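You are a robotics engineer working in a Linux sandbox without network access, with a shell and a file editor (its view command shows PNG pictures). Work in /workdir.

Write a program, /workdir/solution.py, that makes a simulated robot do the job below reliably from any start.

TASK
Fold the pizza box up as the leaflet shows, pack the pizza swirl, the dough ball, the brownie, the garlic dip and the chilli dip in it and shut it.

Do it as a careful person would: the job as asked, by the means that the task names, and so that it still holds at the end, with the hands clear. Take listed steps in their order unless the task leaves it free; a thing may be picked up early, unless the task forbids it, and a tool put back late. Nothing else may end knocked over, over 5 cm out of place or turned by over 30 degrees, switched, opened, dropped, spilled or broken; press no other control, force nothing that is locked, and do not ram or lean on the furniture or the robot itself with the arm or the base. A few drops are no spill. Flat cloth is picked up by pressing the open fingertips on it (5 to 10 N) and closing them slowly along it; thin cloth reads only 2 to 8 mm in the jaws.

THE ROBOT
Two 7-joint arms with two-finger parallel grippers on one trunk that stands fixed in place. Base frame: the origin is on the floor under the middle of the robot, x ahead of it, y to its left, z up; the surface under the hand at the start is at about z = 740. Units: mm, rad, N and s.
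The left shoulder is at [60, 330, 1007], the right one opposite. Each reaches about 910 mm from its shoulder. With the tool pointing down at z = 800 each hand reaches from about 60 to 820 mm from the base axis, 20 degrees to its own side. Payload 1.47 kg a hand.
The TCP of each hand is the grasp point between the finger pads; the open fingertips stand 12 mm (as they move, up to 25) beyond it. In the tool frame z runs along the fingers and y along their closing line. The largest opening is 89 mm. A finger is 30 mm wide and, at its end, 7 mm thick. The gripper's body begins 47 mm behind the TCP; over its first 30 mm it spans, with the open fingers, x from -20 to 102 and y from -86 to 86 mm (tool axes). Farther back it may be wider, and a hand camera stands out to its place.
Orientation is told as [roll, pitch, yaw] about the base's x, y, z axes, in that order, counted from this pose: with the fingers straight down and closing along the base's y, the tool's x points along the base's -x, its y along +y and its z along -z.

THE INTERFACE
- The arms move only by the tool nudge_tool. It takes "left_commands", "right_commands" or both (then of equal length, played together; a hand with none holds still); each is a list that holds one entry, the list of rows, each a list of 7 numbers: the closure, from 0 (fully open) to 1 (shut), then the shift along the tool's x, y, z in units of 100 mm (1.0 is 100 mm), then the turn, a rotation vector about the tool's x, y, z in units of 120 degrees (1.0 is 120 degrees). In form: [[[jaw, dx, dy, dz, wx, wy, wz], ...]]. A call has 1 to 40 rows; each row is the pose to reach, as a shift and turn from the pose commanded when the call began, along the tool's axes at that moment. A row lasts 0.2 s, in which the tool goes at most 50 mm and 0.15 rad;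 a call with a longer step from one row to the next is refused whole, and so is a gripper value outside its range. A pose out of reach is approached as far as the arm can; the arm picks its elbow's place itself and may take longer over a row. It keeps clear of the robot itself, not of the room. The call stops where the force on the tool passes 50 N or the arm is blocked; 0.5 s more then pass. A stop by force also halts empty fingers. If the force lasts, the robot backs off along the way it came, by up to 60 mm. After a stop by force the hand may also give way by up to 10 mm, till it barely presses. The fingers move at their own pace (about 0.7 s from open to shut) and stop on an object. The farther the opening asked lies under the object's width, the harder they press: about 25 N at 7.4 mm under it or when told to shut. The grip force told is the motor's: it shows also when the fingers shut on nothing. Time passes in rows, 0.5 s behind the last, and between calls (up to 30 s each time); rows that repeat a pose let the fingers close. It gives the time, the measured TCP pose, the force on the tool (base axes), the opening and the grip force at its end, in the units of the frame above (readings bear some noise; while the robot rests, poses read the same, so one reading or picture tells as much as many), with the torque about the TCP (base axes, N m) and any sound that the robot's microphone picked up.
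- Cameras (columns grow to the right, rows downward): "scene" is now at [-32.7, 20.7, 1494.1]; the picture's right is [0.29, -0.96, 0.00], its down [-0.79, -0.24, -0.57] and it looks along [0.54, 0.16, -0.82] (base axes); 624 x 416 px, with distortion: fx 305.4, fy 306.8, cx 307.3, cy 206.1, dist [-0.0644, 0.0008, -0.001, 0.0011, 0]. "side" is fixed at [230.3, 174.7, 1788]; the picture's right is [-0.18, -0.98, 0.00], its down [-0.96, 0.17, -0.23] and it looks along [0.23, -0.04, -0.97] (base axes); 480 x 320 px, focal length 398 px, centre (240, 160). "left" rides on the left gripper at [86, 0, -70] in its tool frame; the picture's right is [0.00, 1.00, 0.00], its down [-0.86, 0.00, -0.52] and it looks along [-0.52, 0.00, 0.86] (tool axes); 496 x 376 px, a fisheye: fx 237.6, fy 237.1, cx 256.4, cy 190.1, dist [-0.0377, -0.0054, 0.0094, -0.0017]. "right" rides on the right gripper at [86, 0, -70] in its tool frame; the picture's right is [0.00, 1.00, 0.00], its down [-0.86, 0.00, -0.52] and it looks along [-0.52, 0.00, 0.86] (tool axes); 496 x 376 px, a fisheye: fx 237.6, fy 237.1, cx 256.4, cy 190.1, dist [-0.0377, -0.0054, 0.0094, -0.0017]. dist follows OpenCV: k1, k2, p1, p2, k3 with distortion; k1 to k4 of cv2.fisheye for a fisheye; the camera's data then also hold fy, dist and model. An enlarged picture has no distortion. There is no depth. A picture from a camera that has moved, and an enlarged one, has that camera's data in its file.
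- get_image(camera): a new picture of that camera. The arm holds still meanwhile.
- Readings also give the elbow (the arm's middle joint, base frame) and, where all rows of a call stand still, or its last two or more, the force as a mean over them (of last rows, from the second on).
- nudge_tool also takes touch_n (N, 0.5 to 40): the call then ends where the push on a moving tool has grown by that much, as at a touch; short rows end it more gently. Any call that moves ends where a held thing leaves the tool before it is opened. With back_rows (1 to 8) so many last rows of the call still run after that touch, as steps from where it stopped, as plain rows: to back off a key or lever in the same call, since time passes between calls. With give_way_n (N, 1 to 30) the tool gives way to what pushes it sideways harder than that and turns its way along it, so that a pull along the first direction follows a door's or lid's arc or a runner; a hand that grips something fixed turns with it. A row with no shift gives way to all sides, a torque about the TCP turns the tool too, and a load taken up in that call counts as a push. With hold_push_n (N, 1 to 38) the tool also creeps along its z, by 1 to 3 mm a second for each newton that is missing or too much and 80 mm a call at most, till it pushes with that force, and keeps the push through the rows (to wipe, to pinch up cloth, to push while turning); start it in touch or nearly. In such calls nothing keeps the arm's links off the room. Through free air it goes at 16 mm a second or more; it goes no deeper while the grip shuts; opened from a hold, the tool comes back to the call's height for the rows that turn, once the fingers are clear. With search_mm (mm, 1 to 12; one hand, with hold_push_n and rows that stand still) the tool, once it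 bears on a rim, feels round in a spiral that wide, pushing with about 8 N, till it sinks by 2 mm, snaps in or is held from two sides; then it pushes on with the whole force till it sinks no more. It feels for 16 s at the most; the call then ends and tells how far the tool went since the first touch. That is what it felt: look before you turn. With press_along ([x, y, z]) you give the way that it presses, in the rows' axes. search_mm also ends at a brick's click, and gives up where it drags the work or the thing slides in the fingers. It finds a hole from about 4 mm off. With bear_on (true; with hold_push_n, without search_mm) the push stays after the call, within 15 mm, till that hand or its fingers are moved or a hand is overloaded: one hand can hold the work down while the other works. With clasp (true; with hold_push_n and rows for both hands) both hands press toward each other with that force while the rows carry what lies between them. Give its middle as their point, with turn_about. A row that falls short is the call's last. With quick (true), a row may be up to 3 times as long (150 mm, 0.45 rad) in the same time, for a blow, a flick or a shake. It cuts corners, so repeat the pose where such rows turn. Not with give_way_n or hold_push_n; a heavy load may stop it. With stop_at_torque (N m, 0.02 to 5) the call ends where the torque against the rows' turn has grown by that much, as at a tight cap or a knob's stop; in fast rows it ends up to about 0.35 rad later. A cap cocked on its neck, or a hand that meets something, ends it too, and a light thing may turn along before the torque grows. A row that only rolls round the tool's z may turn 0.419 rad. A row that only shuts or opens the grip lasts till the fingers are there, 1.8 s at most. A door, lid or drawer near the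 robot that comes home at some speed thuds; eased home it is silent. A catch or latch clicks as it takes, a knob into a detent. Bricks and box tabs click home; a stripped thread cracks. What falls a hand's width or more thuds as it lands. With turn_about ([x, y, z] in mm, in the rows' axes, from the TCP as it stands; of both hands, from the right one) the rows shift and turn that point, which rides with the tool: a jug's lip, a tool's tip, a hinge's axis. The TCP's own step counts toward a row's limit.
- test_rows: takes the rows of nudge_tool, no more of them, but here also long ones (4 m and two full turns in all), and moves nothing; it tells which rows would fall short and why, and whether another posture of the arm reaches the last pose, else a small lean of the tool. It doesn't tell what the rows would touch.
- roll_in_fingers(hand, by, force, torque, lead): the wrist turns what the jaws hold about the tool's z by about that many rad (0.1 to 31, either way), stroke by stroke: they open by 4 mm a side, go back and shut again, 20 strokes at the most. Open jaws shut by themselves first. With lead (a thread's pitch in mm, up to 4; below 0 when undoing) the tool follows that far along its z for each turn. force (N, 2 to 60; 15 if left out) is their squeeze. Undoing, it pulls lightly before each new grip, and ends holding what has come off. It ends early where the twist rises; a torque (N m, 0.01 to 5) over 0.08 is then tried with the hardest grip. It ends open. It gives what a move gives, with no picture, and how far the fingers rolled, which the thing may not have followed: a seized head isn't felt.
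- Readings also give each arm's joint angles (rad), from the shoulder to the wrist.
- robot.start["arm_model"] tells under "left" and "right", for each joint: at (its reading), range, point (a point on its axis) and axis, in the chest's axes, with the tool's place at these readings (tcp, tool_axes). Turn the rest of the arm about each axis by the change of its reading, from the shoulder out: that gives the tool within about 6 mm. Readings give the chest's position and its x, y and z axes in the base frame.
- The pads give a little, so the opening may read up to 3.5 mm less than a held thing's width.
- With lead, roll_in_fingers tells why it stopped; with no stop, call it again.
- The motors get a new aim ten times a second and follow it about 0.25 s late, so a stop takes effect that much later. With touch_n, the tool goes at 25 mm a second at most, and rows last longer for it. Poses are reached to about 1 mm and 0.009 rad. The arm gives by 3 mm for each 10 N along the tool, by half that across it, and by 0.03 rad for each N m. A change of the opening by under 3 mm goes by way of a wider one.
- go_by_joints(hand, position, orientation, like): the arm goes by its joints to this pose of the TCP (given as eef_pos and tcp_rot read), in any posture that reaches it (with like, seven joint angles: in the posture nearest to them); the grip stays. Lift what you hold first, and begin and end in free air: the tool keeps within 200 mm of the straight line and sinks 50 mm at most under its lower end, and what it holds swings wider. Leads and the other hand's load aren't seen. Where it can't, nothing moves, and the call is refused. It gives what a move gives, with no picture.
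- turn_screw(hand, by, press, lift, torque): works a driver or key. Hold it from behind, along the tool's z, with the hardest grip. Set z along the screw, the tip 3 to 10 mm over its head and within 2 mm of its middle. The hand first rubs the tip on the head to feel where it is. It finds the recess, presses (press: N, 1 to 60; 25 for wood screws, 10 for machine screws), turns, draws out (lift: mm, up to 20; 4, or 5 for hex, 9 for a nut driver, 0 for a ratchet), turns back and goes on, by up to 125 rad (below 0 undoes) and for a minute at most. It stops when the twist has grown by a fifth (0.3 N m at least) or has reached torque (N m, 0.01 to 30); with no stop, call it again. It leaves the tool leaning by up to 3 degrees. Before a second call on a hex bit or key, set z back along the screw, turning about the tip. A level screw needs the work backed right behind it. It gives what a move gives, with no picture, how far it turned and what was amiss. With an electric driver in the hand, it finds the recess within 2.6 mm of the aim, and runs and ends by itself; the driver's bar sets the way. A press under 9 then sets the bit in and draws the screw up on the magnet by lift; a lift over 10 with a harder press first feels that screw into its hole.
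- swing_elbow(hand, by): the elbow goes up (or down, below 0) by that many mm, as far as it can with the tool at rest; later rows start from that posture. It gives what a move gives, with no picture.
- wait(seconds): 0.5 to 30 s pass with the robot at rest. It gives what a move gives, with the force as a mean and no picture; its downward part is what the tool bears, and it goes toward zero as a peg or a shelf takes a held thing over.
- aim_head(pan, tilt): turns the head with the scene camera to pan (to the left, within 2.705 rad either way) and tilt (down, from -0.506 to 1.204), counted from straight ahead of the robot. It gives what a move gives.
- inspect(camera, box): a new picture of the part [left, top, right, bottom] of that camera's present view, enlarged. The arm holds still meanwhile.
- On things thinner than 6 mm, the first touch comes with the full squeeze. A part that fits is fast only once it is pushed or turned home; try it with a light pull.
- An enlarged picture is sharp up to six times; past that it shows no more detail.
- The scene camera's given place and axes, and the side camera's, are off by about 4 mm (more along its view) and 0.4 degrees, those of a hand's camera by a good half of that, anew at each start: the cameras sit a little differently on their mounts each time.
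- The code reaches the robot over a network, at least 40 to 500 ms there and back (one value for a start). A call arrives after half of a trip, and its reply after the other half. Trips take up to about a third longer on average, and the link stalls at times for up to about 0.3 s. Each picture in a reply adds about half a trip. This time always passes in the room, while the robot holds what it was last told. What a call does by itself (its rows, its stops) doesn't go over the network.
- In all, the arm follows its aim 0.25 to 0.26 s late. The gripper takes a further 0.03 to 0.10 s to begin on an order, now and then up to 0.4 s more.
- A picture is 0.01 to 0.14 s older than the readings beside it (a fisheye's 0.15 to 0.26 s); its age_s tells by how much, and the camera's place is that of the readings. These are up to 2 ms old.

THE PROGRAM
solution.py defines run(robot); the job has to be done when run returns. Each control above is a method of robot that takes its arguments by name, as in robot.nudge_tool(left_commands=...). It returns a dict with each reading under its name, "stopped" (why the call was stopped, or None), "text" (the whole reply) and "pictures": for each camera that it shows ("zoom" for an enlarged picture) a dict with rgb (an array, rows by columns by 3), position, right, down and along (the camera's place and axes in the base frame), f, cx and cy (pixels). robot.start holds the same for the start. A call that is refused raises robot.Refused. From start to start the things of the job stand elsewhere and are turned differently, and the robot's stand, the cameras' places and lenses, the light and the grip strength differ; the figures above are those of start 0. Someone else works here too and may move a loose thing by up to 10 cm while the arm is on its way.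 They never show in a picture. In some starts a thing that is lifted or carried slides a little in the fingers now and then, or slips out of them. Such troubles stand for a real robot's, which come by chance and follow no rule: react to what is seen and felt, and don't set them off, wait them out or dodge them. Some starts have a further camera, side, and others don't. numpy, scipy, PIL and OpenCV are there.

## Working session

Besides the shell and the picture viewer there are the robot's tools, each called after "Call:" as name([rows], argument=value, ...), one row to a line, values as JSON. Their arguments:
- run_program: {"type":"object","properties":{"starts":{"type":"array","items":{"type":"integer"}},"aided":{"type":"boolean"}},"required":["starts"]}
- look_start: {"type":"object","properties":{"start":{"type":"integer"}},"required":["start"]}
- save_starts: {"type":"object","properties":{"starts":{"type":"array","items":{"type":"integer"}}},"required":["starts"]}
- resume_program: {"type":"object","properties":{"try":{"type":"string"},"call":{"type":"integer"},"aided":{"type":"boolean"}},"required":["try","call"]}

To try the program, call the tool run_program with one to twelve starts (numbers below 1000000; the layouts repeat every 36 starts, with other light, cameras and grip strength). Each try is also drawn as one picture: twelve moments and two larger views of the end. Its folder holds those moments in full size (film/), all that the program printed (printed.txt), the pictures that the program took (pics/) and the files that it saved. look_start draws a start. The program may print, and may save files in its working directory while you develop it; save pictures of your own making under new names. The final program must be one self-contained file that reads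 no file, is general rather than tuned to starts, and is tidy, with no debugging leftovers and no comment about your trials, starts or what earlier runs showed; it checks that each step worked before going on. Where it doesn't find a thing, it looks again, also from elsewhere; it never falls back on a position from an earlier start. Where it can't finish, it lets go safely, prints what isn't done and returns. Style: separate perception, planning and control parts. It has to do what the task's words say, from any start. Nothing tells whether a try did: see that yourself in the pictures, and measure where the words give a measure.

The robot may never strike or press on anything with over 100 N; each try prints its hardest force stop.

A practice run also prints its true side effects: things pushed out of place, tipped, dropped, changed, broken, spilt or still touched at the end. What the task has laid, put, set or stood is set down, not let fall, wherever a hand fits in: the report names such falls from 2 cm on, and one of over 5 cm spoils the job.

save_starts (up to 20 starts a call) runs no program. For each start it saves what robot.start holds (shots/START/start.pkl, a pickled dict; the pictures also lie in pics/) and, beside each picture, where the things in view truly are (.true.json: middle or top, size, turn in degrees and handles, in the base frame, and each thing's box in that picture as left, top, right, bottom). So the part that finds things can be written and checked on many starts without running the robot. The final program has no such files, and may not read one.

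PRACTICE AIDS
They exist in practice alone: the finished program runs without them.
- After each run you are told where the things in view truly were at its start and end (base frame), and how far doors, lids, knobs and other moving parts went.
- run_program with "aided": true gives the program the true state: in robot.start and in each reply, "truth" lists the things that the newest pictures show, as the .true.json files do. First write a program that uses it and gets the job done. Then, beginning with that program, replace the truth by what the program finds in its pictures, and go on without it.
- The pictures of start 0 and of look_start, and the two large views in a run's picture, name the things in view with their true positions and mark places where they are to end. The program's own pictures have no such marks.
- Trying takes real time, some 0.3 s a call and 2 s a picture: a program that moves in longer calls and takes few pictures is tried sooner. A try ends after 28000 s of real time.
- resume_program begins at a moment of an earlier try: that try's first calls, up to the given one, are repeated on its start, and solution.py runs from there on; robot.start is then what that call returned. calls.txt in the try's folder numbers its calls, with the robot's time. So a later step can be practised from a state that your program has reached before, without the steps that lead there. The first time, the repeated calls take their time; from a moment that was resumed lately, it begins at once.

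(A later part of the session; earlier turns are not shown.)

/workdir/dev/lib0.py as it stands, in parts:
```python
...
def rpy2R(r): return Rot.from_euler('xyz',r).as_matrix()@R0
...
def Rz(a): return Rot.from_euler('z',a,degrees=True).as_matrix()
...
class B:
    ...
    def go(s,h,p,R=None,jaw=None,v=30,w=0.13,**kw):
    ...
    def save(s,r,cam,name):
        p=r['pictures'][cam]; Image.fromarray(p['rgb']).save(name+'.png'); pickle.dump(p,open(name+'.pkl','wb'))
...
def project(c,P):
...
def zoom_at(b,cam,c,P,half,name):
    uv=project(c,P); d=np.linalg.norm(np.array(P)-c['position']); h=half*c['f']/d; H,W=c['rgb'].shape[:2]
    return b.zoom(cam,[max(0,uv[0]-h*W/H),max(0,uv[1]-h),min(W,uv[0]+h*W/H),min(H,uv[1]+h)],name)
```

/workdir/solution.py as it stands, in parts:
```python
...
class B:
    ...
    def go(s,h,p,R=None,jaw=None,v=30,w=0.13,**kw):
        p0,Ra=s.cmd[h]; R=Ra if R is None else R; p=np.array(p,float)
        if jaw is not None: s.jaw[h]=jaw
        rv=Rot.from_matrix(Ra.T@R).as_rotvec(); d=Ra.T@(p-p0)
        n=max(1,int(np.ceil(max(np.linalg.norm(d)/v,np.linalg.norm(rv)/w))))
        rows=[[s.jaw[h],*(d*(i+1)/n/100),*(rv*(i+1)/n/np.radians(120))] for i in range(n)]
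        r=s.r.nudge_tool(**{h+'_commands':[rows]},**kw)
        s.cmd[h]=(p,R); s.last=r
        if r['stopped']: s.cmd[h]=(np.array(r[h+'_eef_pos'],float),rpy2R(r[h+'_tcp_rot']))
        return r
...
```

Call:
run_program(starts=[24], aided=true)

```text
start 24: the program ran to its end; ended at 30 s after 27 calls; force stops 0; side effects: none; picture: runs/004_start24/film.png
truly, at the start (base frame, mm): pizza box middle [484.0, 167.0, 741.0], turned 177.0 degrees; pizza swirl middle [474.0, 462.0, 761.0], turned 88.0 degrees; pizza box inside top [484.0, 165.0, 743.0], turned 177.0 degrees; dough ball middle [569.0, 459.0, 764.0], turned 128.0 degrees; brownie middle [664.0, 456.0, 760.0], turned 96.0 degrees; garlic dip middle [523.0, 538.0, 762.0], turned -92.0 degrees; chilli dip middle [619.0, 536.0, 762.0], turned -72.0 degrees; pizza box right back ear middle [361.0, 50.0, 741.0], turned to 0.0 degrees (shut 90.0, open 0.0); pizza box back wall middle [479.0, 44.0, 741.0], turned to -0.0 degrees (shut 90.0, open 0.0); pizza box right side middle [366.0, 172.0, 741.0], turned to 0.0 degrees (shut 90.0, open 0.0); pizza box right lid wing middle [366.0, -73.0, 741.0], turned to 0.0 degrees (shut 90.0, open 0.0); pizza box lid middle [474.0, -74.0, 741.0], turned to 0.0 degrees (shut 90.0, open 0.0); pizza box inner wall middle [492.0, 349.0, 741.0], turned to -0.0 degrees (shut 90.0, open 0.0); pizza box wall top middle [491.0, 320.0, 741.0], turned to -0.0 degrees (shut 90.0, open 0.0); pizza box right front ear middle [372.0, 294.0, 741.0], turned to -0.0 degrees (shut 90.0, open 0.0); pizza box front wall middle [490.0, 290.0, 741.0], turned to -0.0 degrees (shut 90.0, open 0.0)
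truly, at the end (base frame, mm): pizza box middle [484.0, 167.0, 741.0], turned 177.0 degrees; pizza swirl middle [474.0, 462.0, 761.0], turned 88.0 degrees; pizza box inside top [484.0, 165.0, 743.0], turned 177.0 degrees; dough ball middle [569.0, 459.0, 764.0], turned 128.0 degrees; brownie middle [664.0, 456.0, 760.0], turned 96.0 degrees; garlic dip middle [523.0, 538.0, 762.0], turned -92.0 degrees; chilli dip middle [619.0, 536.0, 762.0], turned -72.0 degrees; pizza box back wall middle [479.0, 44.0, 741.0], turned to -0.0 degrees (shut 90.0, open 0.0); pizza box right back ear middle [361.0, 50.0, 741.0], turned to 0.0 degrees (shut 90.0, open 0.0); pizza box left back ear middle [597.0, 39.0, 741.0], turned to 0.0 degrees (shut 90.0, open 0.0); pizza box right side middle [366.0, 172.0, 741.0], turned to 0.0 degrees (shut 90.0, open 0.0); pizza box left side middle [602.0, 162.0, 741.0], turned to 0.0 degrees (shut 90.0, open 0.0); pizza box lid middle [474.0, -74.0, 741.0], turned to 0.0 degrees (shut 90.0, open 0.0); pizza box front wall middle [490.0, 290.0, 741.0], turned to -0.0 degrees (shut 90.0, open 0.0); pizza box right lid wing middle [366.0, -73.0, 741.0], turned to 0.0 degrees (shut 90.0, open 0.0); pizza box left lid wing middle [581.0, -83.0, 741.0], turned to 0.0 degrees (shut 90.0, open 0.0)
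truly, parts that move: pizza box right back ear turns from 90 (shut) to 0 (open) degrees: 0 at the start, 0 to 0 on the way, 0 at the end; pizza box back wall turns from 90 (shut) to 0 (open) degrees: -0 at the start, -0 to -0 on the way, -0 at the end; pizza box right side turns from 90 (shut) to 0 (open) degrees: 0 at the start, 0 to 0 on the way, 0 at the end; pizza box right lid wing turns from 90 (shut) to 0 (open) degrees: 0 at the start, 0 to 0 on the way, 0 at the end; pizza box lid turns from 90 (shut) to 0 (open) degrees: 0 at the start, 0 to 0 on the way, 0 at the end; pizza box inner wall turns from 90 (shut) to 0 (open) degrees: -0 at the start, -0 to -0 on the way, -0 at the end; pizza box wall top turns from 90 (shut) to 0 (open) degrees: -0 at the start, -0 to -0 on the way, -0 at the end; pizza box right front ear turns from 90 (shut) to 0 (open) degrees: -0 at the start, -0 to -0 on the way, -0 at the end
0.6]
left_mean force: [-0.06, -0.03, -0.14]
left_wrist_torque: [0.01, -0.01, -0.01]
left_width: 88.8
left_finger_force: 0.0
left_joint angles: [-1.147, -0.527, 0.646, 2.086, 0.309, 1.496, 2.546]
left_elbow: [42.0, 216.1, 1278.6]
right_eef_pos: [478.7, 97.7, 1000.4]
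right_tcp_rot: [-0.002, -0.613, 0.0]
right_contact_force: [-1.0, -0.3, -0.1]
right_mean force: [0.1, 0.14, -0.13]
right_wrist_torque: [0.0, 0.04, 0.0]
right_width: 44.8
right_finger_force: 0.1
right_joint angles: [0.719, 0.18, 0.23, 1.883, -0.74, 0.838, -1.761]
right_elbow: [127.4, -254.8, 1286.7]
right joints allow a turn about the tool's z of: [4.887, -1.222]
chest position: [0.0, 0.1, 1007.0]
chest axes: [[1.0, 0.0, 0.0], [0.0, 1.0, 0.0], [0.0, 0.0, 1.0]]
head pan, tilt: [0.429, 0.901]
t: 20.5
left_eef_pos: [406.8, 433.2, 1082.6]
left_tcp_rot: [0.0, 0.0, 0.0]
left_contact_force: [-0.1, -0.2, -0.3]
left_mean force: [-0.25, 0.12, -0.34]
left_wrist_torque: [0.04, 0.01, -0.01]
left_width: 88.8
left_finger_force: 0.0
left_joint angles: [-1.147, -0.527, 0.646, 2.086, 0.309, 1.496, 2.546]
left_elbow: [42.0, 216.1, 1278.6]
right_eef_pos: [478.7, 97.7, 1000.4]
right_tcp_rot: [-0.002, -0.613, 0.0]
right_contact_force: [-0.7, 0.2, 0.2]
right_mean force: [-0.06, -0.01, -0.17]
right_wrist_torque: [-0.01, 0.0, -0.01]
right_width: 0.1
right_finger_force: 22.7
right_joint angles: [0.719, 0.18, 0.23, 1.883, -0.74, 0.838, -1.761]
right_elbow: [127.4, -254.8, 1286.7]
right joints allow a turn about the tool's z of: [4.887, -1.222]
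chest position: [0.0, 0.1, 1007.0]
chest axes: [[1.0, 0.0, 0.0], [0.0, 1.0, 0.0], [0.0, 0.0, 1.0]]
head pan, tilt: [0.429, 0.901]
t: 29.6
left_eef_pos: [406.8, 433.2, 1082.6]
left_tcp_rot: [0.0, 0.0, 0.0]
left_contact_force: [-0.2, 0.1, -0.7]
left_mean force: [-0.04, 0.07, 0.14]
left_wrist_torque: [0.0, -0.04, 0.01]
left_width: 88.8
left_finger_force: 0.0
left_joint angles: [-1.147, -0.527, 0.644, 2.086, 0.309, 1.496, 2.546]
left_elbow: [42.0, 216.1, 1278.6]
right_eef_pos: [480.6, 100.1, 1000.0]
right_tcp_rot: [-0.609, -0.002, 1.569]
right_contact_force: [0.0, 0.4, 0.1]
right_mean force: [-0.16, -0.01, 0.04]
right_wrist_torque: [0.04, -0.02, 0.01]
right_width: 88.7
right_finger_force: 0.0
right_joint angles: [-0.194, 0.911, 1.641, 1.806, -1.522, 1.518, -3.06]
right_elbow: [294.6, -322.9, 1190.9]
right joints allow a turn about the tool's z of: [6.109, 0.0]
chest position: [0.0, 0.1, 1007.0]
chest axes: [[1.0, 0.0, 0.0], [0.0, 1.0, 0.0], [0.0, 0.0, 1.0]]
head pan, tilt: [0.429, 0.901]
```

```bash
cd /workdir; head -32 runs/004_start24/printed.txt | cut -c1-900; cat runs/004_start24/calls.txt | cut -c1-150 | head; ls runs/004_start24/pics; cat > dev/sheet.py <<'E'
import sys
from PIL import Image, ImageDraw
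out=sys.argv[1]; nc=int(sys.argv[2]); w=int(sys.argv[3]); fs=sys.argv[4:]
ims=[Image.open(f).convert('RGB') for f in fs]
ims=[m.resize((w,int(m.height*w/m.width)),Image.LANCZOS) for m in ims]
h=max(m.height for m in ims)
W=Image.new('RGB',(w*nc,h*((len(ims)+nc-1)//nc)))
for i,m in enumerate(ims):
    ImageDraw.Draw(m).text((3,3),fs[i].split('/')[-1],fill=(255,255,0)); W.paste(m,(w*(i%nc),h*(i//nc)))
W.save(out)
E
python3 dev/sheet.py v.png 3 624 runs/004_start24/g?.png
cat > dev/rect.py <<'E'
import sys; sys.path.insert(0,'dev')
from lib0 import *
C=np.array([484,167,743.]);Rb=Rz(-3.0+0.6)
S=2.5
xs=np.arange(-170,170,1/S); ys=np.arange(-400,230,1/S)
X,Y=np.meshgrid(xs,ys,indexing='ij')
P=C+np.stack([X,Y,0*X],-1)@Rb.T
out=np.zeros(X.shape+(3,),np.uint8)
for n in ['blank0','blank1','blank2']+[f'part{i}' for i in range(6)]:
    c=pickle.load(open(f'runs/004_start24/{n}.pkl','rb')); uv=project(c,P).astype(np.float32)
    im=cv2.remap(c['rgb'],uv[...,0],uv[...,1],cv2.INTER_CUBIC); H,W=c['rgb'].shape[:2]
    ok=(uv[...,0]>2)&(uv[...,0]<W-3)&(uv[...,1]>2)&(uv[...,1]<H-3); out[ok]=im[ok]
out=np.clip(out*1.6,0,255).astype(np.uint8)
for x in range(-150,170,50): cv2.putText(out,str(x),(0,int((x+170)*S)),0,0.4,(255,255,0)); cv2.line(out,(30,int((x+170)*S)),(45,int((x+170)*S)),(255,255,0))
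for y in range(-350,230,50): cv2.putText(out,str(y),(int((y+400)*S),12),0,0.4,(255,255,0)); cv2.line(out,(int((y+400)*S),14),(int((y+400)*S),30),(255,255,0))
Image.fromarray(out).save('rect.png')
E
python3 dev/rect.py
```

```text
['pizza box', 'pizza swirl', 'pizza box inside', 'dough ball', 'brownie', 'garlic dip', 'chilli dip', 'pizza box right back ear', 'pizza box back wall', 'pizza box right side', 'pizza box right lid wing', 'pizza box lid', 'pizza box inner wall', 'pizza box wall top', 'pizza box right front ear', 'pizza box front wall']
3.443739652633667 ['stopped', 'text', 't', 'left_eef_pos', 'left_tcp_rot', 'left_contact_force', 'left_wrist_torque', 'left_width', 'left_finger_force', 'left_joint angles', 'left_elbow', 'right_eef_pos', 'right_tcp_rot', 'right_contact_force', 'right_wrist_torque', 'right_width', 'right_finger_force', 'right_joint angles', 'right_elbow', "right joints allow a turn about the tool's z of", 'chest position', 'chest axes', 'head pan, tilt', 'truth', 'pictures'] None
t: 4.1
left_eef_pos: [406.8, 433.2, 1082.6]
left_tcp_rot: [0.0, 0.0, 0.0]
left_contact_force: [0.6, 0.0, -0.3]
left_wrist_torque: [-0.03, 0.02, -0.02]
left_width: 88.8
left_finger_force: 0.1
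left_joint angles: [-1.148, -0.527, 0.646, 2.086, 0.309, 1.496, 2.546]
left_elbow: [42.0, 216.1, 1278.6]
right_eef_pos: [399.1, -330.2, 1050.0]
right_tcp_rot: [0.0, 0.0, 0.0]
right_contact_force: [0.2, -0.2, 0.4]
right_wrist_torque: [-0.03, 0.03, 0.0]
right_width: 88.8
right_finger_force: 0.1
right_joint angles: [0.48, -0.52, -0.375, 2.251, -0.187, 1.384, -2.957]
right_elbow: [-22.4, -394.0, 1282.9]
right joints allow a turn about the tool's z of: [6.283, -1.222]
chest position: [0.0, 0.1, 1007.0]
chest axes: [[1.0, 0.0, 0.0], [0.0, 1.0, 0.0], [0.0, 0.0, 1.0]]
head pan, tilt: [0.429, 0.901]
t: 14.9
left_eef_pos: [406.8, 433.1, 1082.6]
left_tcp_rot: [0.0, 0.0, 0.0]
left_contact_force: [0.5, -0.4, 0.2]
left_mean force: [0.11, -0.11, 0.11]
left_wrist_torque: [0.01, -0.02, 0.02]
left_width: 88.8
left_finger_force: 0.1
left_joint angles: [-1.147, -0.527, 0.646, 2.086, 0.309, 1.496, 2.546]
1 4.1 s nudge_tool
2 4.3 s get_image
3 4.7 s inspect
4 5.1 s inspect
5 5.5 s inspect
6 6.0 s inspect
7 6.4 s inspect
8 6.8 s inspect
9 7.3 s inspect
10 7.7 s inspect
000_left.json
000_left.png
000_right.json
000_right.png
000_scene.json
000_scene.png
000_side.json
000_side.png
002_side.json
002_side.png
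003_zoom.json
003_zoom.png
004_zoom.json
004_zoom.png
006_zoom.json
006_zoom.png
007_zoom.json
007_zoom.png
008_zoom.json
008_zoom.png
009_zoom.json
009_zoom.png
010_zoom.json
010_zoom.png
011_zoom.json
011_zoom.png
012_zoom.json
012_zoom.png
013_scene.json
013_scene.png
017_zoom.json
017_zoom.png
020_zoom.json
020_zoom.png
024_zoom.json
024_zoom.png
026_zoom.json
026_zoom.png
027_zoom.json
027_zoom.png
031_zoom.json
031_zoom.png
```

View /workdir/v.png

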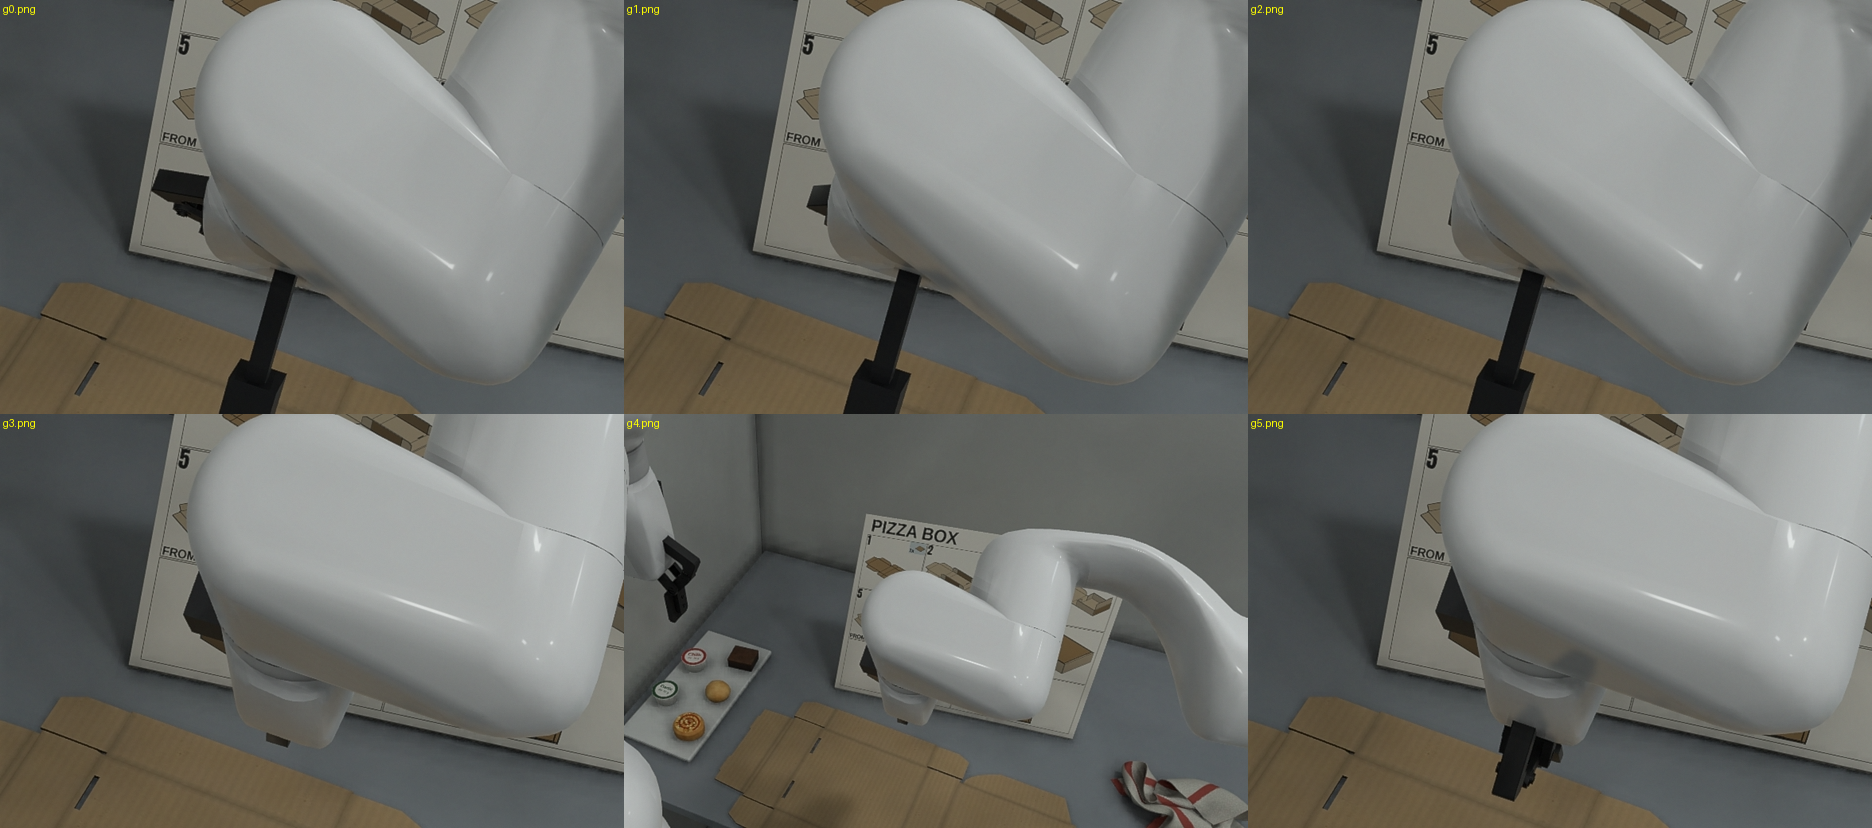

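View /workdir/rect.png

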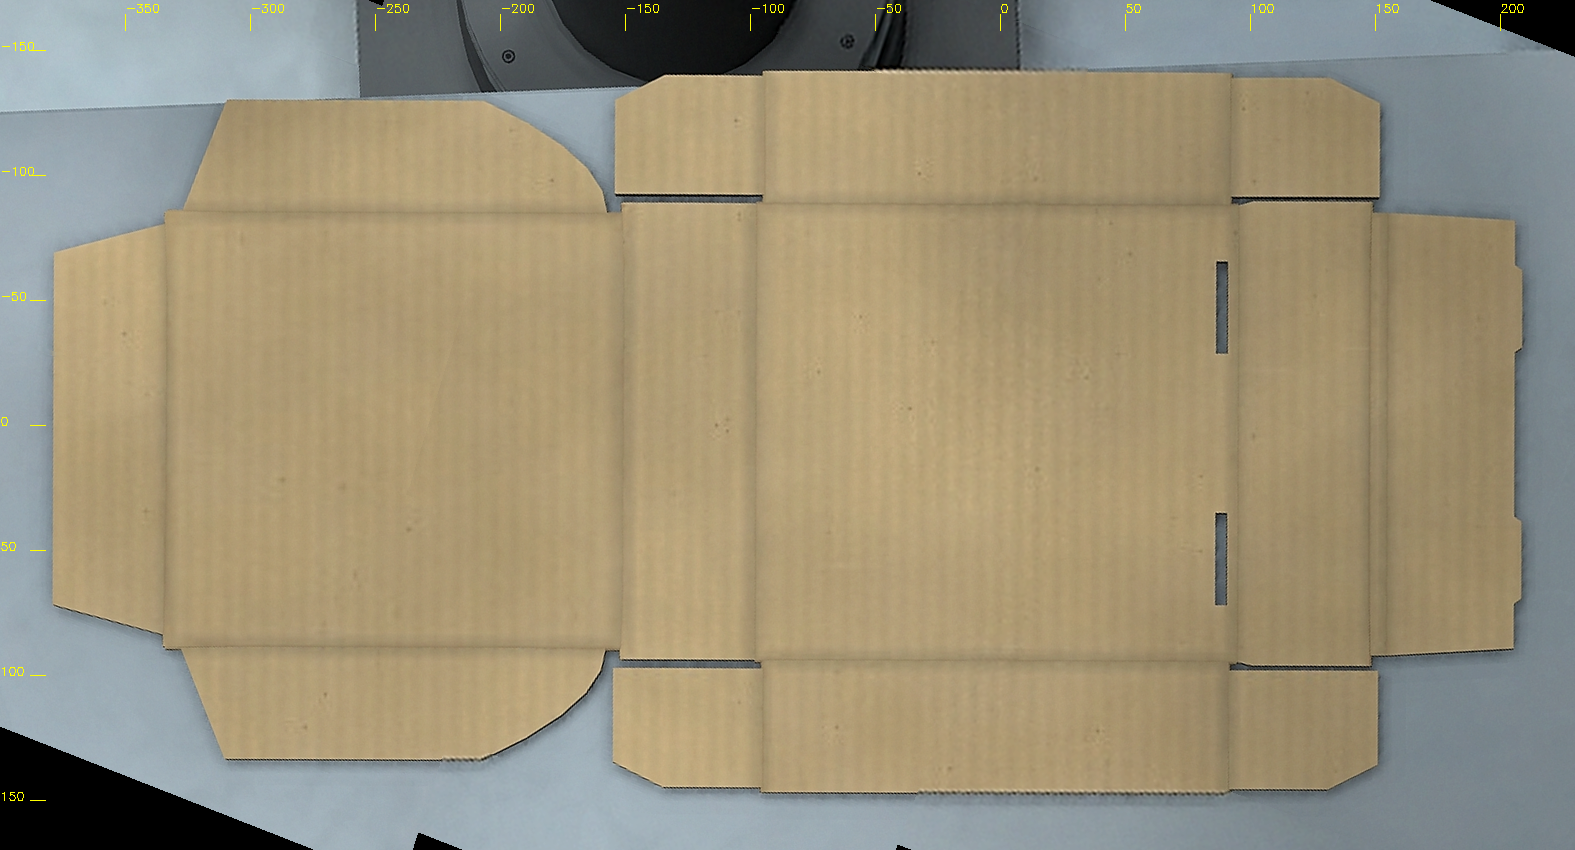

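```bash
cd /workdir; cat dev/lib0.py > solution.py; cat >> solution.py <<'E'
def run(robot):
    b=B(robot)
    c=robot.start['pictures']['scene']
    P=np.array([330,60,1120.])
    al=P-c['position']; al/=np.linalg.norm(al)
    z=np.array([0,1.,0]); z-=al*(z@al); z/=np.linalg.norm(z)
    x=-al; R=np.stack([x,np.cross(z,x),z],1)
    def shot(n,R,half=75,off=45):
        r=b.go('right',P,R); r=b.go('right',P,R)
        zoom_at(b,'scene',c,P-off*z,half,n); print(n,r['right_eef_pos'],r['right_tcp_rot'],r['right_width'],r['stopped'])
        pickle.dump((r['right_eef_pos'],r['right_tcp_rot'],r['right_width']),open(n+'_pose.pkl','wb'))
    b.go('right',P,R)
    R=R@Rz(180)
    R=R@Rz(-180)
    for j,jaw in enumerate([0,0.5,1]):
        b.jaw['right']=jaw; shot(f'g{j}',R,100 if j==0 else 75)
    shot('g3',R@Rz(90),110,60)
    shot('g4',R@Rz(90),250,150)
    shot('g5',R@Rz(90),30,-5)
    shot('g6',R,30,-5)
    shot('g7',R,250,150)
E
```

```text
(no output)
```

Call:
run_program(starts=[24], aided=true)

```text
start 24: the program ran to its end; ended at 28 s after 25 calls; force stops 0; side effects: none; picture: runs/005_start24/film.png
truly, at the start (base frame, mm): pizza box middle [484.0, 167.0, 741.0], turned 177.0 degrees; pizza swirl middle [474.0, 462.0, 761.0], turned 88.0 degrees; pizza box inside top [484.0, 165.0, 743.0], turned 177.0 degrees; dough ball middle [569.0, 459.0, 764.0], turned 128.0 degrees; brownie middle [664.0, 456.0, 760.0], turned 96.0 degrees; garlic dip middle [523.0, 538.0, 762.0], turned -92.0 degrees; chilli dip middle [619.0, 536.0, 762.0], turned -72.0 degrees; pizza box right back ear middle [361.0, 50.0, 741.0], turned to 0.0 degrees (shut 90.0, open 0.0); pizza box back wall middle [479.0, 44.0, 741.0], turned to -0.0 degrees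 (shut 90.0, open 0.0); pizza box right side middle [366.0, 172.0, 741.0], turned to 0.0 degrees (shut 90.0, open 0.0); pizza box right lid wing middle [366.0, -73.0, 741.0], turned to 0.0 degrees (shut 90.0, open 0.0); pizza box lid middle [474.0, -74.0, 741.0], turned to 0.0 degrees (shut 90.0, open 0.0); pizza box inner wall middle [492.0, 349.0, 741.0], turned to -0.0 degrees (shut 90.0, open 0.0); pizza box wall top middle [491.0, 320.0, 741.0], turned to -0.0 degrees (shut 90.0, open 0.0); pizza box right front ear middle [372.0, 294.0, 741.0], turned to -0.0 degrees (shut 90.0, open 0.0); pizza box front wall middle [490.0, 290.0, 741.0], turned to -0.0 degrees (shut 90.0, open 0.0)
truly, at the end (base frame, mm): pizza box middle [484.0, 167.0, 741.0], turned 177.0 degrees; pizza swirl middle [474.0, 462.0, 761.0], turned 88.0 degrees; pizza box inside top [484.0, 165.0, 743.0], turned 177.0 degrees; dough ball middle [569.0, 459.0, 764.0], turned 128.0 degrees; brownie middle [664.0, 456.0, 760.0], turned 96.0 degrees; garlic dip middle [523.0, 538.0, 762.0], turned -92.0 degrees; chilli dip middle [619.0, 536.0, 762.0], turned -72.0 degrees; pizza box inner wall middle [492.0, 349.0, 741.0], turned to -0.0 degrees (shut 90.0, open 0.0); pizza box wall top middle [491.0, 320.0, 741.0], turned to -0.0 degrees (shut 90.0, open 0.0); pizza box right front ear middle [372.0, 294.0, 741.0], turned to -0.0 degrees (shut 90.0, open 0.0); pizza box front wall middle [490.0, 290.0, 741.0], turned to -0.0 degrees (shut 90.0, open 0.0); pizza box right back ear middle [361.0, 50.0, 741.0], turned to 0.0 degrees (shut 90.0, open 0.0); white serving board middle [570.0, 499.0, 745.0], turned -92.0 degrees; pizza box right side middle [366.0, 172.0, 741.0], turned to 0.0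 degrees (shut 90.0, open 0.0); pizza box right lid wing middle [366.0, -73.0, 741.0], turned to 0.0 degrees (shut 90.0, open 0.0); pizza box back wall middle [479.0, 44.0, 741.0], turned to -0.0 degrees (shut 90.0, open 0.0)
truly, parts that move: pizza box right back ear turns from 90 (shut) to 0 (open) degrees: 0 at the start, 0 to 0 on the way, 0 at the end; pizza box back wall turns from 90 (shut) to 0 (open) degrees: -0 at the start, -0 to -0 on the way, -0 at the end; pizza box right side turns from 90 (shut) to 0 (open) degrees: 0 at the start, 0 to 0 on the way, 0 at the end; pizza box right lid wing turns from 90 (shut) to 0 (open) degrees: 0 at the start, 0 to 0 on the way, 0 at the end; pizza box lid turns from 90 (shut) to 0 (open) degrees: 0 at the start, 0 to 0 on the way, 0 at the end; pizza box inner wall turns from 90 (shut) to 0 (open) degrees: -0 at the start, -0 to -0 on the way, -0 at the end; pizza box wall top turns from 90 (shut) to 0 (open) degrees: -0 at the start, -0 to -0 on the way, -0 at the end; pizza box right front ear turns from 90 (shut) to 0 (open) degrees: -0 at the start, -0 to -0 on the way, -0 at the end
g0 [329.7, 59.3, 1119.9] [1.625, 0.81, 0.073] 88.8 None
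g1 [329.7, 59.4, 1120.1] [1.625, 0.81, 0.073] 45.0 None
g2 [329.7, 59.4, 1120.1] [1.625, 0.81, 0.073] 0.1 None
g3 [329.9, 60.5, 1120.0] [-1.626, 0.761, 3.14] 0.1 None
g4 [329.9, 60.5, 1120.1] [-1.626, 0.761, 3.14] 0.1 None
g5 [329.9, 60.6, 1120.1] [-1.626, 0.761, 3.14] 0.1 None
g6 [329.4, 60.0, 1119.5] [1.628, 0.808, 0.08] 0.1 None
g7 [329.4, 60.0, 1119.4] [1.628, 0.808, 0.08] 0.1 None
```

```bash
cd /workdir; cat > dev/grect.py <<'E'
import sys; sys.path.insert(0,'dev')
from lib0 import *
def rect(n,ax,S,zr,wr,step):
    c=pickle.load(open(f'runs/005_start24/{n}.pkl','rb')); p,rpy,w=pickle.load(open(f'runs/005_start24/{n}_pose.pkl','rb')); R=rpy2R(rpy)
    zs=np.arange(zr[0],zr[1],1/S); ws=np.arange(wr[0],wr[1],1/S); Wd,Z=np.meshgrid(ws,zs,indexing='ij')
    P=np.array(p)+Wd[...,None]*R[:,ax]+Z[...,None]*R[:,2]
    uv=project(c,P).astype(np.float32); im=cv2.remap(c['rgb'],uv[...,0],uv[...,1],cv2.INTER_CUBIC)
    im=(255*(im/255.)**0.55).astype(np.uint8)
    for z in range(-400,100,step):
        x=int((z-zr[0])*S); im[::4,x:x+1]=(255,255,0) if 0<=x<im.shape[1] else 0; cv2.putText(im,str(z),(x,10),0,0.35,(255,0,0))
    for z in range(-400,400,step):
        y=int((z-wr[0])*S)
        if 0<=y<im.shape[0]: im[y,::4]=(255,255,0); cv2.putText(im,str(z),(0,y),0,0.35,(255,0,0))
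    Image.fromarray(im).save(f'/tmp/{n}.png')
rect('g0',1,3,(-170,40),(-100,100),20);rect('g1',1,4,(-120,40),(-75,75),20);rect('g2',1,4,(-120,40),(-75,75),20)
rect('g3',0,3,(-170,40),(-80,120),20);rect('g4',0,1.5,(-380,40),(-200,200),50);rect('g6',1,10,(-30,34),(-30,30),10)
E
python3 dev/grect.py; python3 dev/sheet.py v.png 3 630 /tmp/g0.png /tmp/g1.png /tmp/g2.png /tmp/g3.png /tmp/g4.png /tmp/g6.png
```

```text
(no output)
```

View /workdir/v.png

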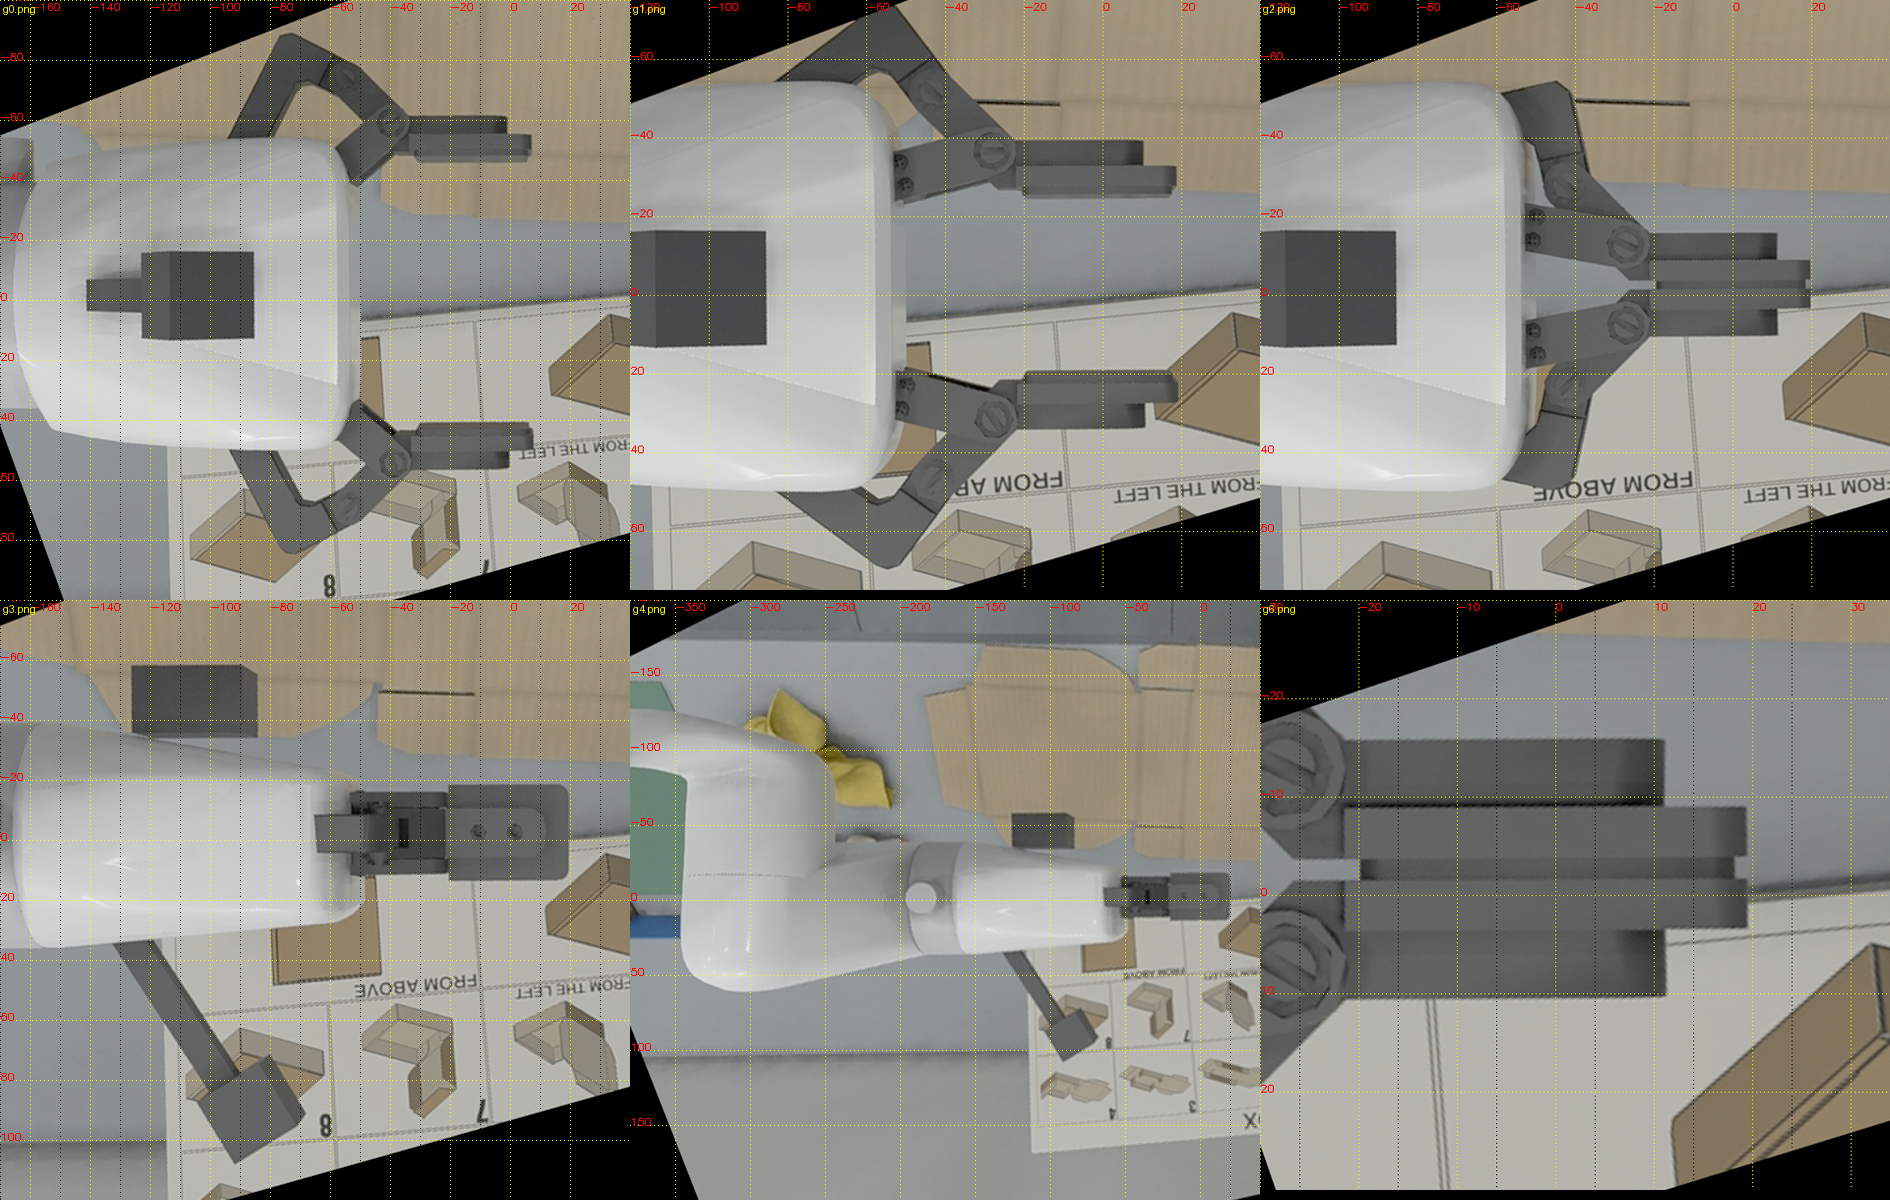

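```bash
cd /workdir; cat > dev/lib1.py <<'E'
import numpy as np, cv2, pickle, time
from scipy.spatial.transform import Rotation as Rot, Slerp
from PIL import Image
np.set_printoptions(precision=1,suppress=True,linewidth=200)
R0=np.diag([-1.,1.,-1.])
def rpy2R(r): return Rot.from_euler('xyz',r).as_matrix()@R0
def R2rpy(R): return Rot.from_matrix(R@R0.T).as_euler('xyz')
def Rz(a): return Rot.from_euler('z',a,degrees=True).as_matrix()
def Rx(a): return Rot.from_euler('x',a,degrees=True).as_matrix()
def Ry(a): return Rot.from_euler('y',a,degrees=True).as_matrix()
def sind(a): return np.sin(np.radians(a))
def cosd(a): return np.cos(np.radians(a))
def V(*a): return np.array(a,float)
TIP=V(0,0,24.5)
HS=('left','right')
class B:
    def __init__(s,robot):
        s.r=robot; s.last=robot.start; s.cmd={}
        for h in HS: s.sync(h)
        s.jaw={h:(1. if robot.start[h+'_width']<2 else 1-robot.start[h+'_width']/89) for h in HS}
        s.C=V(0,0,740); s.Rb=np.eye(3); s.T={}; s.cams={}
        s.note(robot.start)
    def note(s,r):
        for t in r.get('truth') or []: s.T[t['name'].replace('pizza box ','')]=t
        for k,p in (r.get('pictures') or {}).items(): s.cams[k]=p
    def frame(s):
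        t=s.T['pizza box']; s.C=V(t['centre'][0],t['centre'][1],740); y=t['yaw']+180
        s.Rb=Rz(y); print('box',s.C,(y+180)%360-180,t['tilt'])
    def meas(s,h): return V(*s.last[h+'_eef_pos']),rpy2R(s.last[h+'_tcp_rot'])
    def sync(s,h): s.cmd[h]=s.meas(h)
    def W(s,p): return s.C+s.Rb@V(*p)
    def at(s,h,off=TIP):
        p,R=s.meas(h); return s.Rb.T@(p+R@off-s.C)
    def cat(s,h,off=TIP):
        p,R=s.cmd[h]; return s.Rb.T@(p+R@off-s.C)
    def ori(s,h): return s.Rb.T@s.cmd[h][1]
    def F(s,h): return s.Rb.T@V(*s.last.get(h+'_mean force',s.last[h+'_contact_force']))
    def plan(s,h,wps,off=TIP,v=30,w=0.13):
        p0,Ra=s.cmd[h]; q0=p0+Ra@off; j=s.jaw[h]; out=[]
        for wp in wps:
            q=s.W(wp[0]) if wp[0] is not None else q0; R=s.Rb@wp[1] if len(wp)>1 and wp[1] is not None else Ra
            if len(wp)>2: j=wp[2]
            rv=Rot.from_matrix(Ra.T@R).as_rotvec()
            n=max(1,int(np.ceil(max(np.linalg.norm(q-q0)/v,np.linalg.norm(rv)/w)-1e-6)))
            for i in range(1,n+1):
                Ri=Ra@Rot.from_rotvec(rv*i/n).as_matrix(); out.append((q0+(q-q0)*i/n-Ri@off,Ri,j))
            q0,Ra=q,R
        return out
    def play(s,plans,**kw):
        n=max(len(p) for p in plans.values())
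        plans={h:p+[p[-1]]*(n-len(p)) for h,p in plans.items()}
        i=0
        while i<n:
            k=min(40,n-i)
            for h,pl in plans.items():
                for m in range(k):
                    if np.linalg.norm(Rot.from_matrix(s.cmd[h][1].T@pl[i+m][1]).as_rotvec())>2.6: k=m;break
            a={}
            for h,pl in plans.items():
                p0,Ra=s.cmd[h]
                a[h+'_commands']=[[[float(j),*(Ra.T@(p-p0)/100),*(Rot.from_matrix(Ra.T@R).as_rotvec()/np.radians(120))] for p,R,j in pl[i:i+k]]]
            r=s.r.nudge_tool(**a,**kw); s.last=r; s.note(r)
            for h,pl in plans.items():
                s.cmd[h]=pl[i+k-1][:2]; s.jaw[h]=pl[i+k-1][2]
                e=np.linalg.norm(s.meas(h)[0]-s.cmd[h][0])
                if r['stopped'] or 'hold_push_n' in kw: s.sync(h)
                elif e>4: print('  !! off by',h,round(e,1),[l for l in r['text'].split('\n') if ':' not in l[:32]]); s.sync(h)
            if r['stopped']:
                if 'touch_n' not in kw: print('  !! stopped',r['stopped'])
                return r
            i+=k
        return r
    def path(s,h,wps,off=TIP,v=30,w=0.13,**kw): return s.play({h:s.plan(h,wps,off,v,w)},**kw)
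    def go(s,h,p,R=None,jaw=None,**kw): return s.path(h,[(p,R,s.jaw[h] if jaw is None else jaw)],**kw)
    def look(s,cam='scene'):
        r=s.r.get_image(camera=cam); s.note(r); return r
    def angles(s,r=None):
        r=r or s.last
        return ' '.join(f"{t['name'][10:].replace('left ','L').replace('right ','R')}={t['now']:.0f}" for t in r.get('truth') or [] if 'now' in t and abs(t['now'])>0.7)+' '+str([(t['centre'],t['yaw'],t['tilt']) for t in r.get('truth') or [] if t['name']=='pizza box'])
    def st(s,tag,h,off=TIP):
        print(f"{tag} t={s.last['t']} {h[0]} at",s.at(h,off),'F',s.F(h),'|',s.angles())
    def save(s,r,cam,name):
        p=r['pictures'][cam]; Image.fromarray(p['rgb']).save(name+'.png')
    def shot(s,name,P=(0,0,30),half=150,cam='scene'):
        c=s.cams[cam] if cam in s.cams and cam in('scene','side') else s.look(cam)['pictures'][cam]
        P=s.W(P); uv=project(c,P); d=np.linalg.norm(P-c['position']); h=half*c['f']/d; H,W=c['rgb'].shape[:2]
        r=s.r.inspect(camera=cam,box=[int(x) for x in [max(0,uv[0]-h*W/H),max(0,uv[1]-h),min(W,uv[0]+h*W/H),min(H,uv[1]+h)]])
        s.save(r,'zoom',name); s.note(r); print('  shot',name,s.angles(r)); return r
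def project(c,P):
    P=np.asarray(P,float)-c['position']; x=P@c['right']; y=P@c['down']; z=P@c['along']
    m=c.get('model'); fy=c.get('fy',c['f'])
    if m=='fisheye':
        r=np.hypot(x,y); t=np.arctan2(r,z); k=c['dist']; td=t*(1+k[0]*t**2+k[1]*t**4+k[2]*t**6+k[3]*t**8); sc=td/np.maximum(r,1e-9); u,v=x*sc,y*sc
    else:
        u,v=x/z,y/z
        if m=='radial':
            k1,k2,p1,p2,k3=c['dist']; r2=u*u+v*v; f=1+k1*r2+k2*r2**2+k3*r2**3
            u,v=u*f+2*p1*u*v+p2*(r2+2*u*u),v*f+p1*(r2+2*v*v)+2*p2*u*v
    return np.stack([c['f']*u+c['cx'],fy*v+c['cy']],-1)
E
cat > dev/e1.py <<'E'
def run(robot):
    b=B(robot); b.frame()
    RL=Rx(-25)@R0
    b.go('right',(-150,-100,200),Rz(-90)@R0,1)
    b.go('left',(30,70,60),RL,1)
    r=b.go('left',(30,70,-5),touch_n=4,v=5); print(r['stopped']); b.st('touch','left')
    r=b.path('left',[(None,)]*5,hold_push_n=15,bear_on=True); b.st('bear','left'); print(r['text'][-400:])
    RR=Ry(-5)@Rz(-90)@R0
    E=V(0,6,24.5)   # inner tip edge
    print(RR@V(0,1,0))
    b.go('right',(-155,-40,20),RR,off=E)
    r=b.go('right',(-155,-40,-5),off=E,touch_n=2,v=2); print(r['stopped']); b.st('table','right',E)
    z=b.at('right',E)[2]+0.7
    b.go('right',(-155,-40,z),off=E); b.st('up','right',E)
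    r=b.go('right',(-135,-40,z),off=E,touch_n=3,v=1); print(r['stopped']); b.st('edge','right',E)
    x=b.at('right',E)[0]; rad=-91.5-x-0.5
    b.shot('s0',(-100,0,20),130)
    for a in [3,6,10,15]:
        b.path('right',[((-91.5-rad*cosd(a),-40,z+rad*sind(a)),)]*3,off=E,v=2); b.st(f'a{a}','right',E)
    b.shot('s1',(-100,0,20),130)
    def arcp(a,r=42): return (-91.5-r*cosd(a)-1.5*sind(a),-40,1.5+r*sind(a)-1.5*cosd(a))
    b.path('right',[(arcp(15,48),),(arcp(20,44),),(arcp(30),)],off=E,v=3); b.st('30','right',E)
    for top in [45,60,90]:
        b.path('right',[(arcp(a),) for a in range(30,top+1,5)]+[(None,)]*4,off=E,v=5); b.st(f'top{top}','right',E)
        b.shot(f't{top}',(-100,0,20),130)
        b.path('right',[(arcp(a),) for a in range(top,19,-5)]+[(None,)]*4,off=E,v=5); b.st(f'back{top}','right',E)
        b.shot(f'b{top}',(-100,0,20),130)
    b.last=robot.wait(seconds=20); b.st('wait','right',E)
E
cat dev/lib1.py dev/e1.py > solution.py
```

```text
(no output)
```

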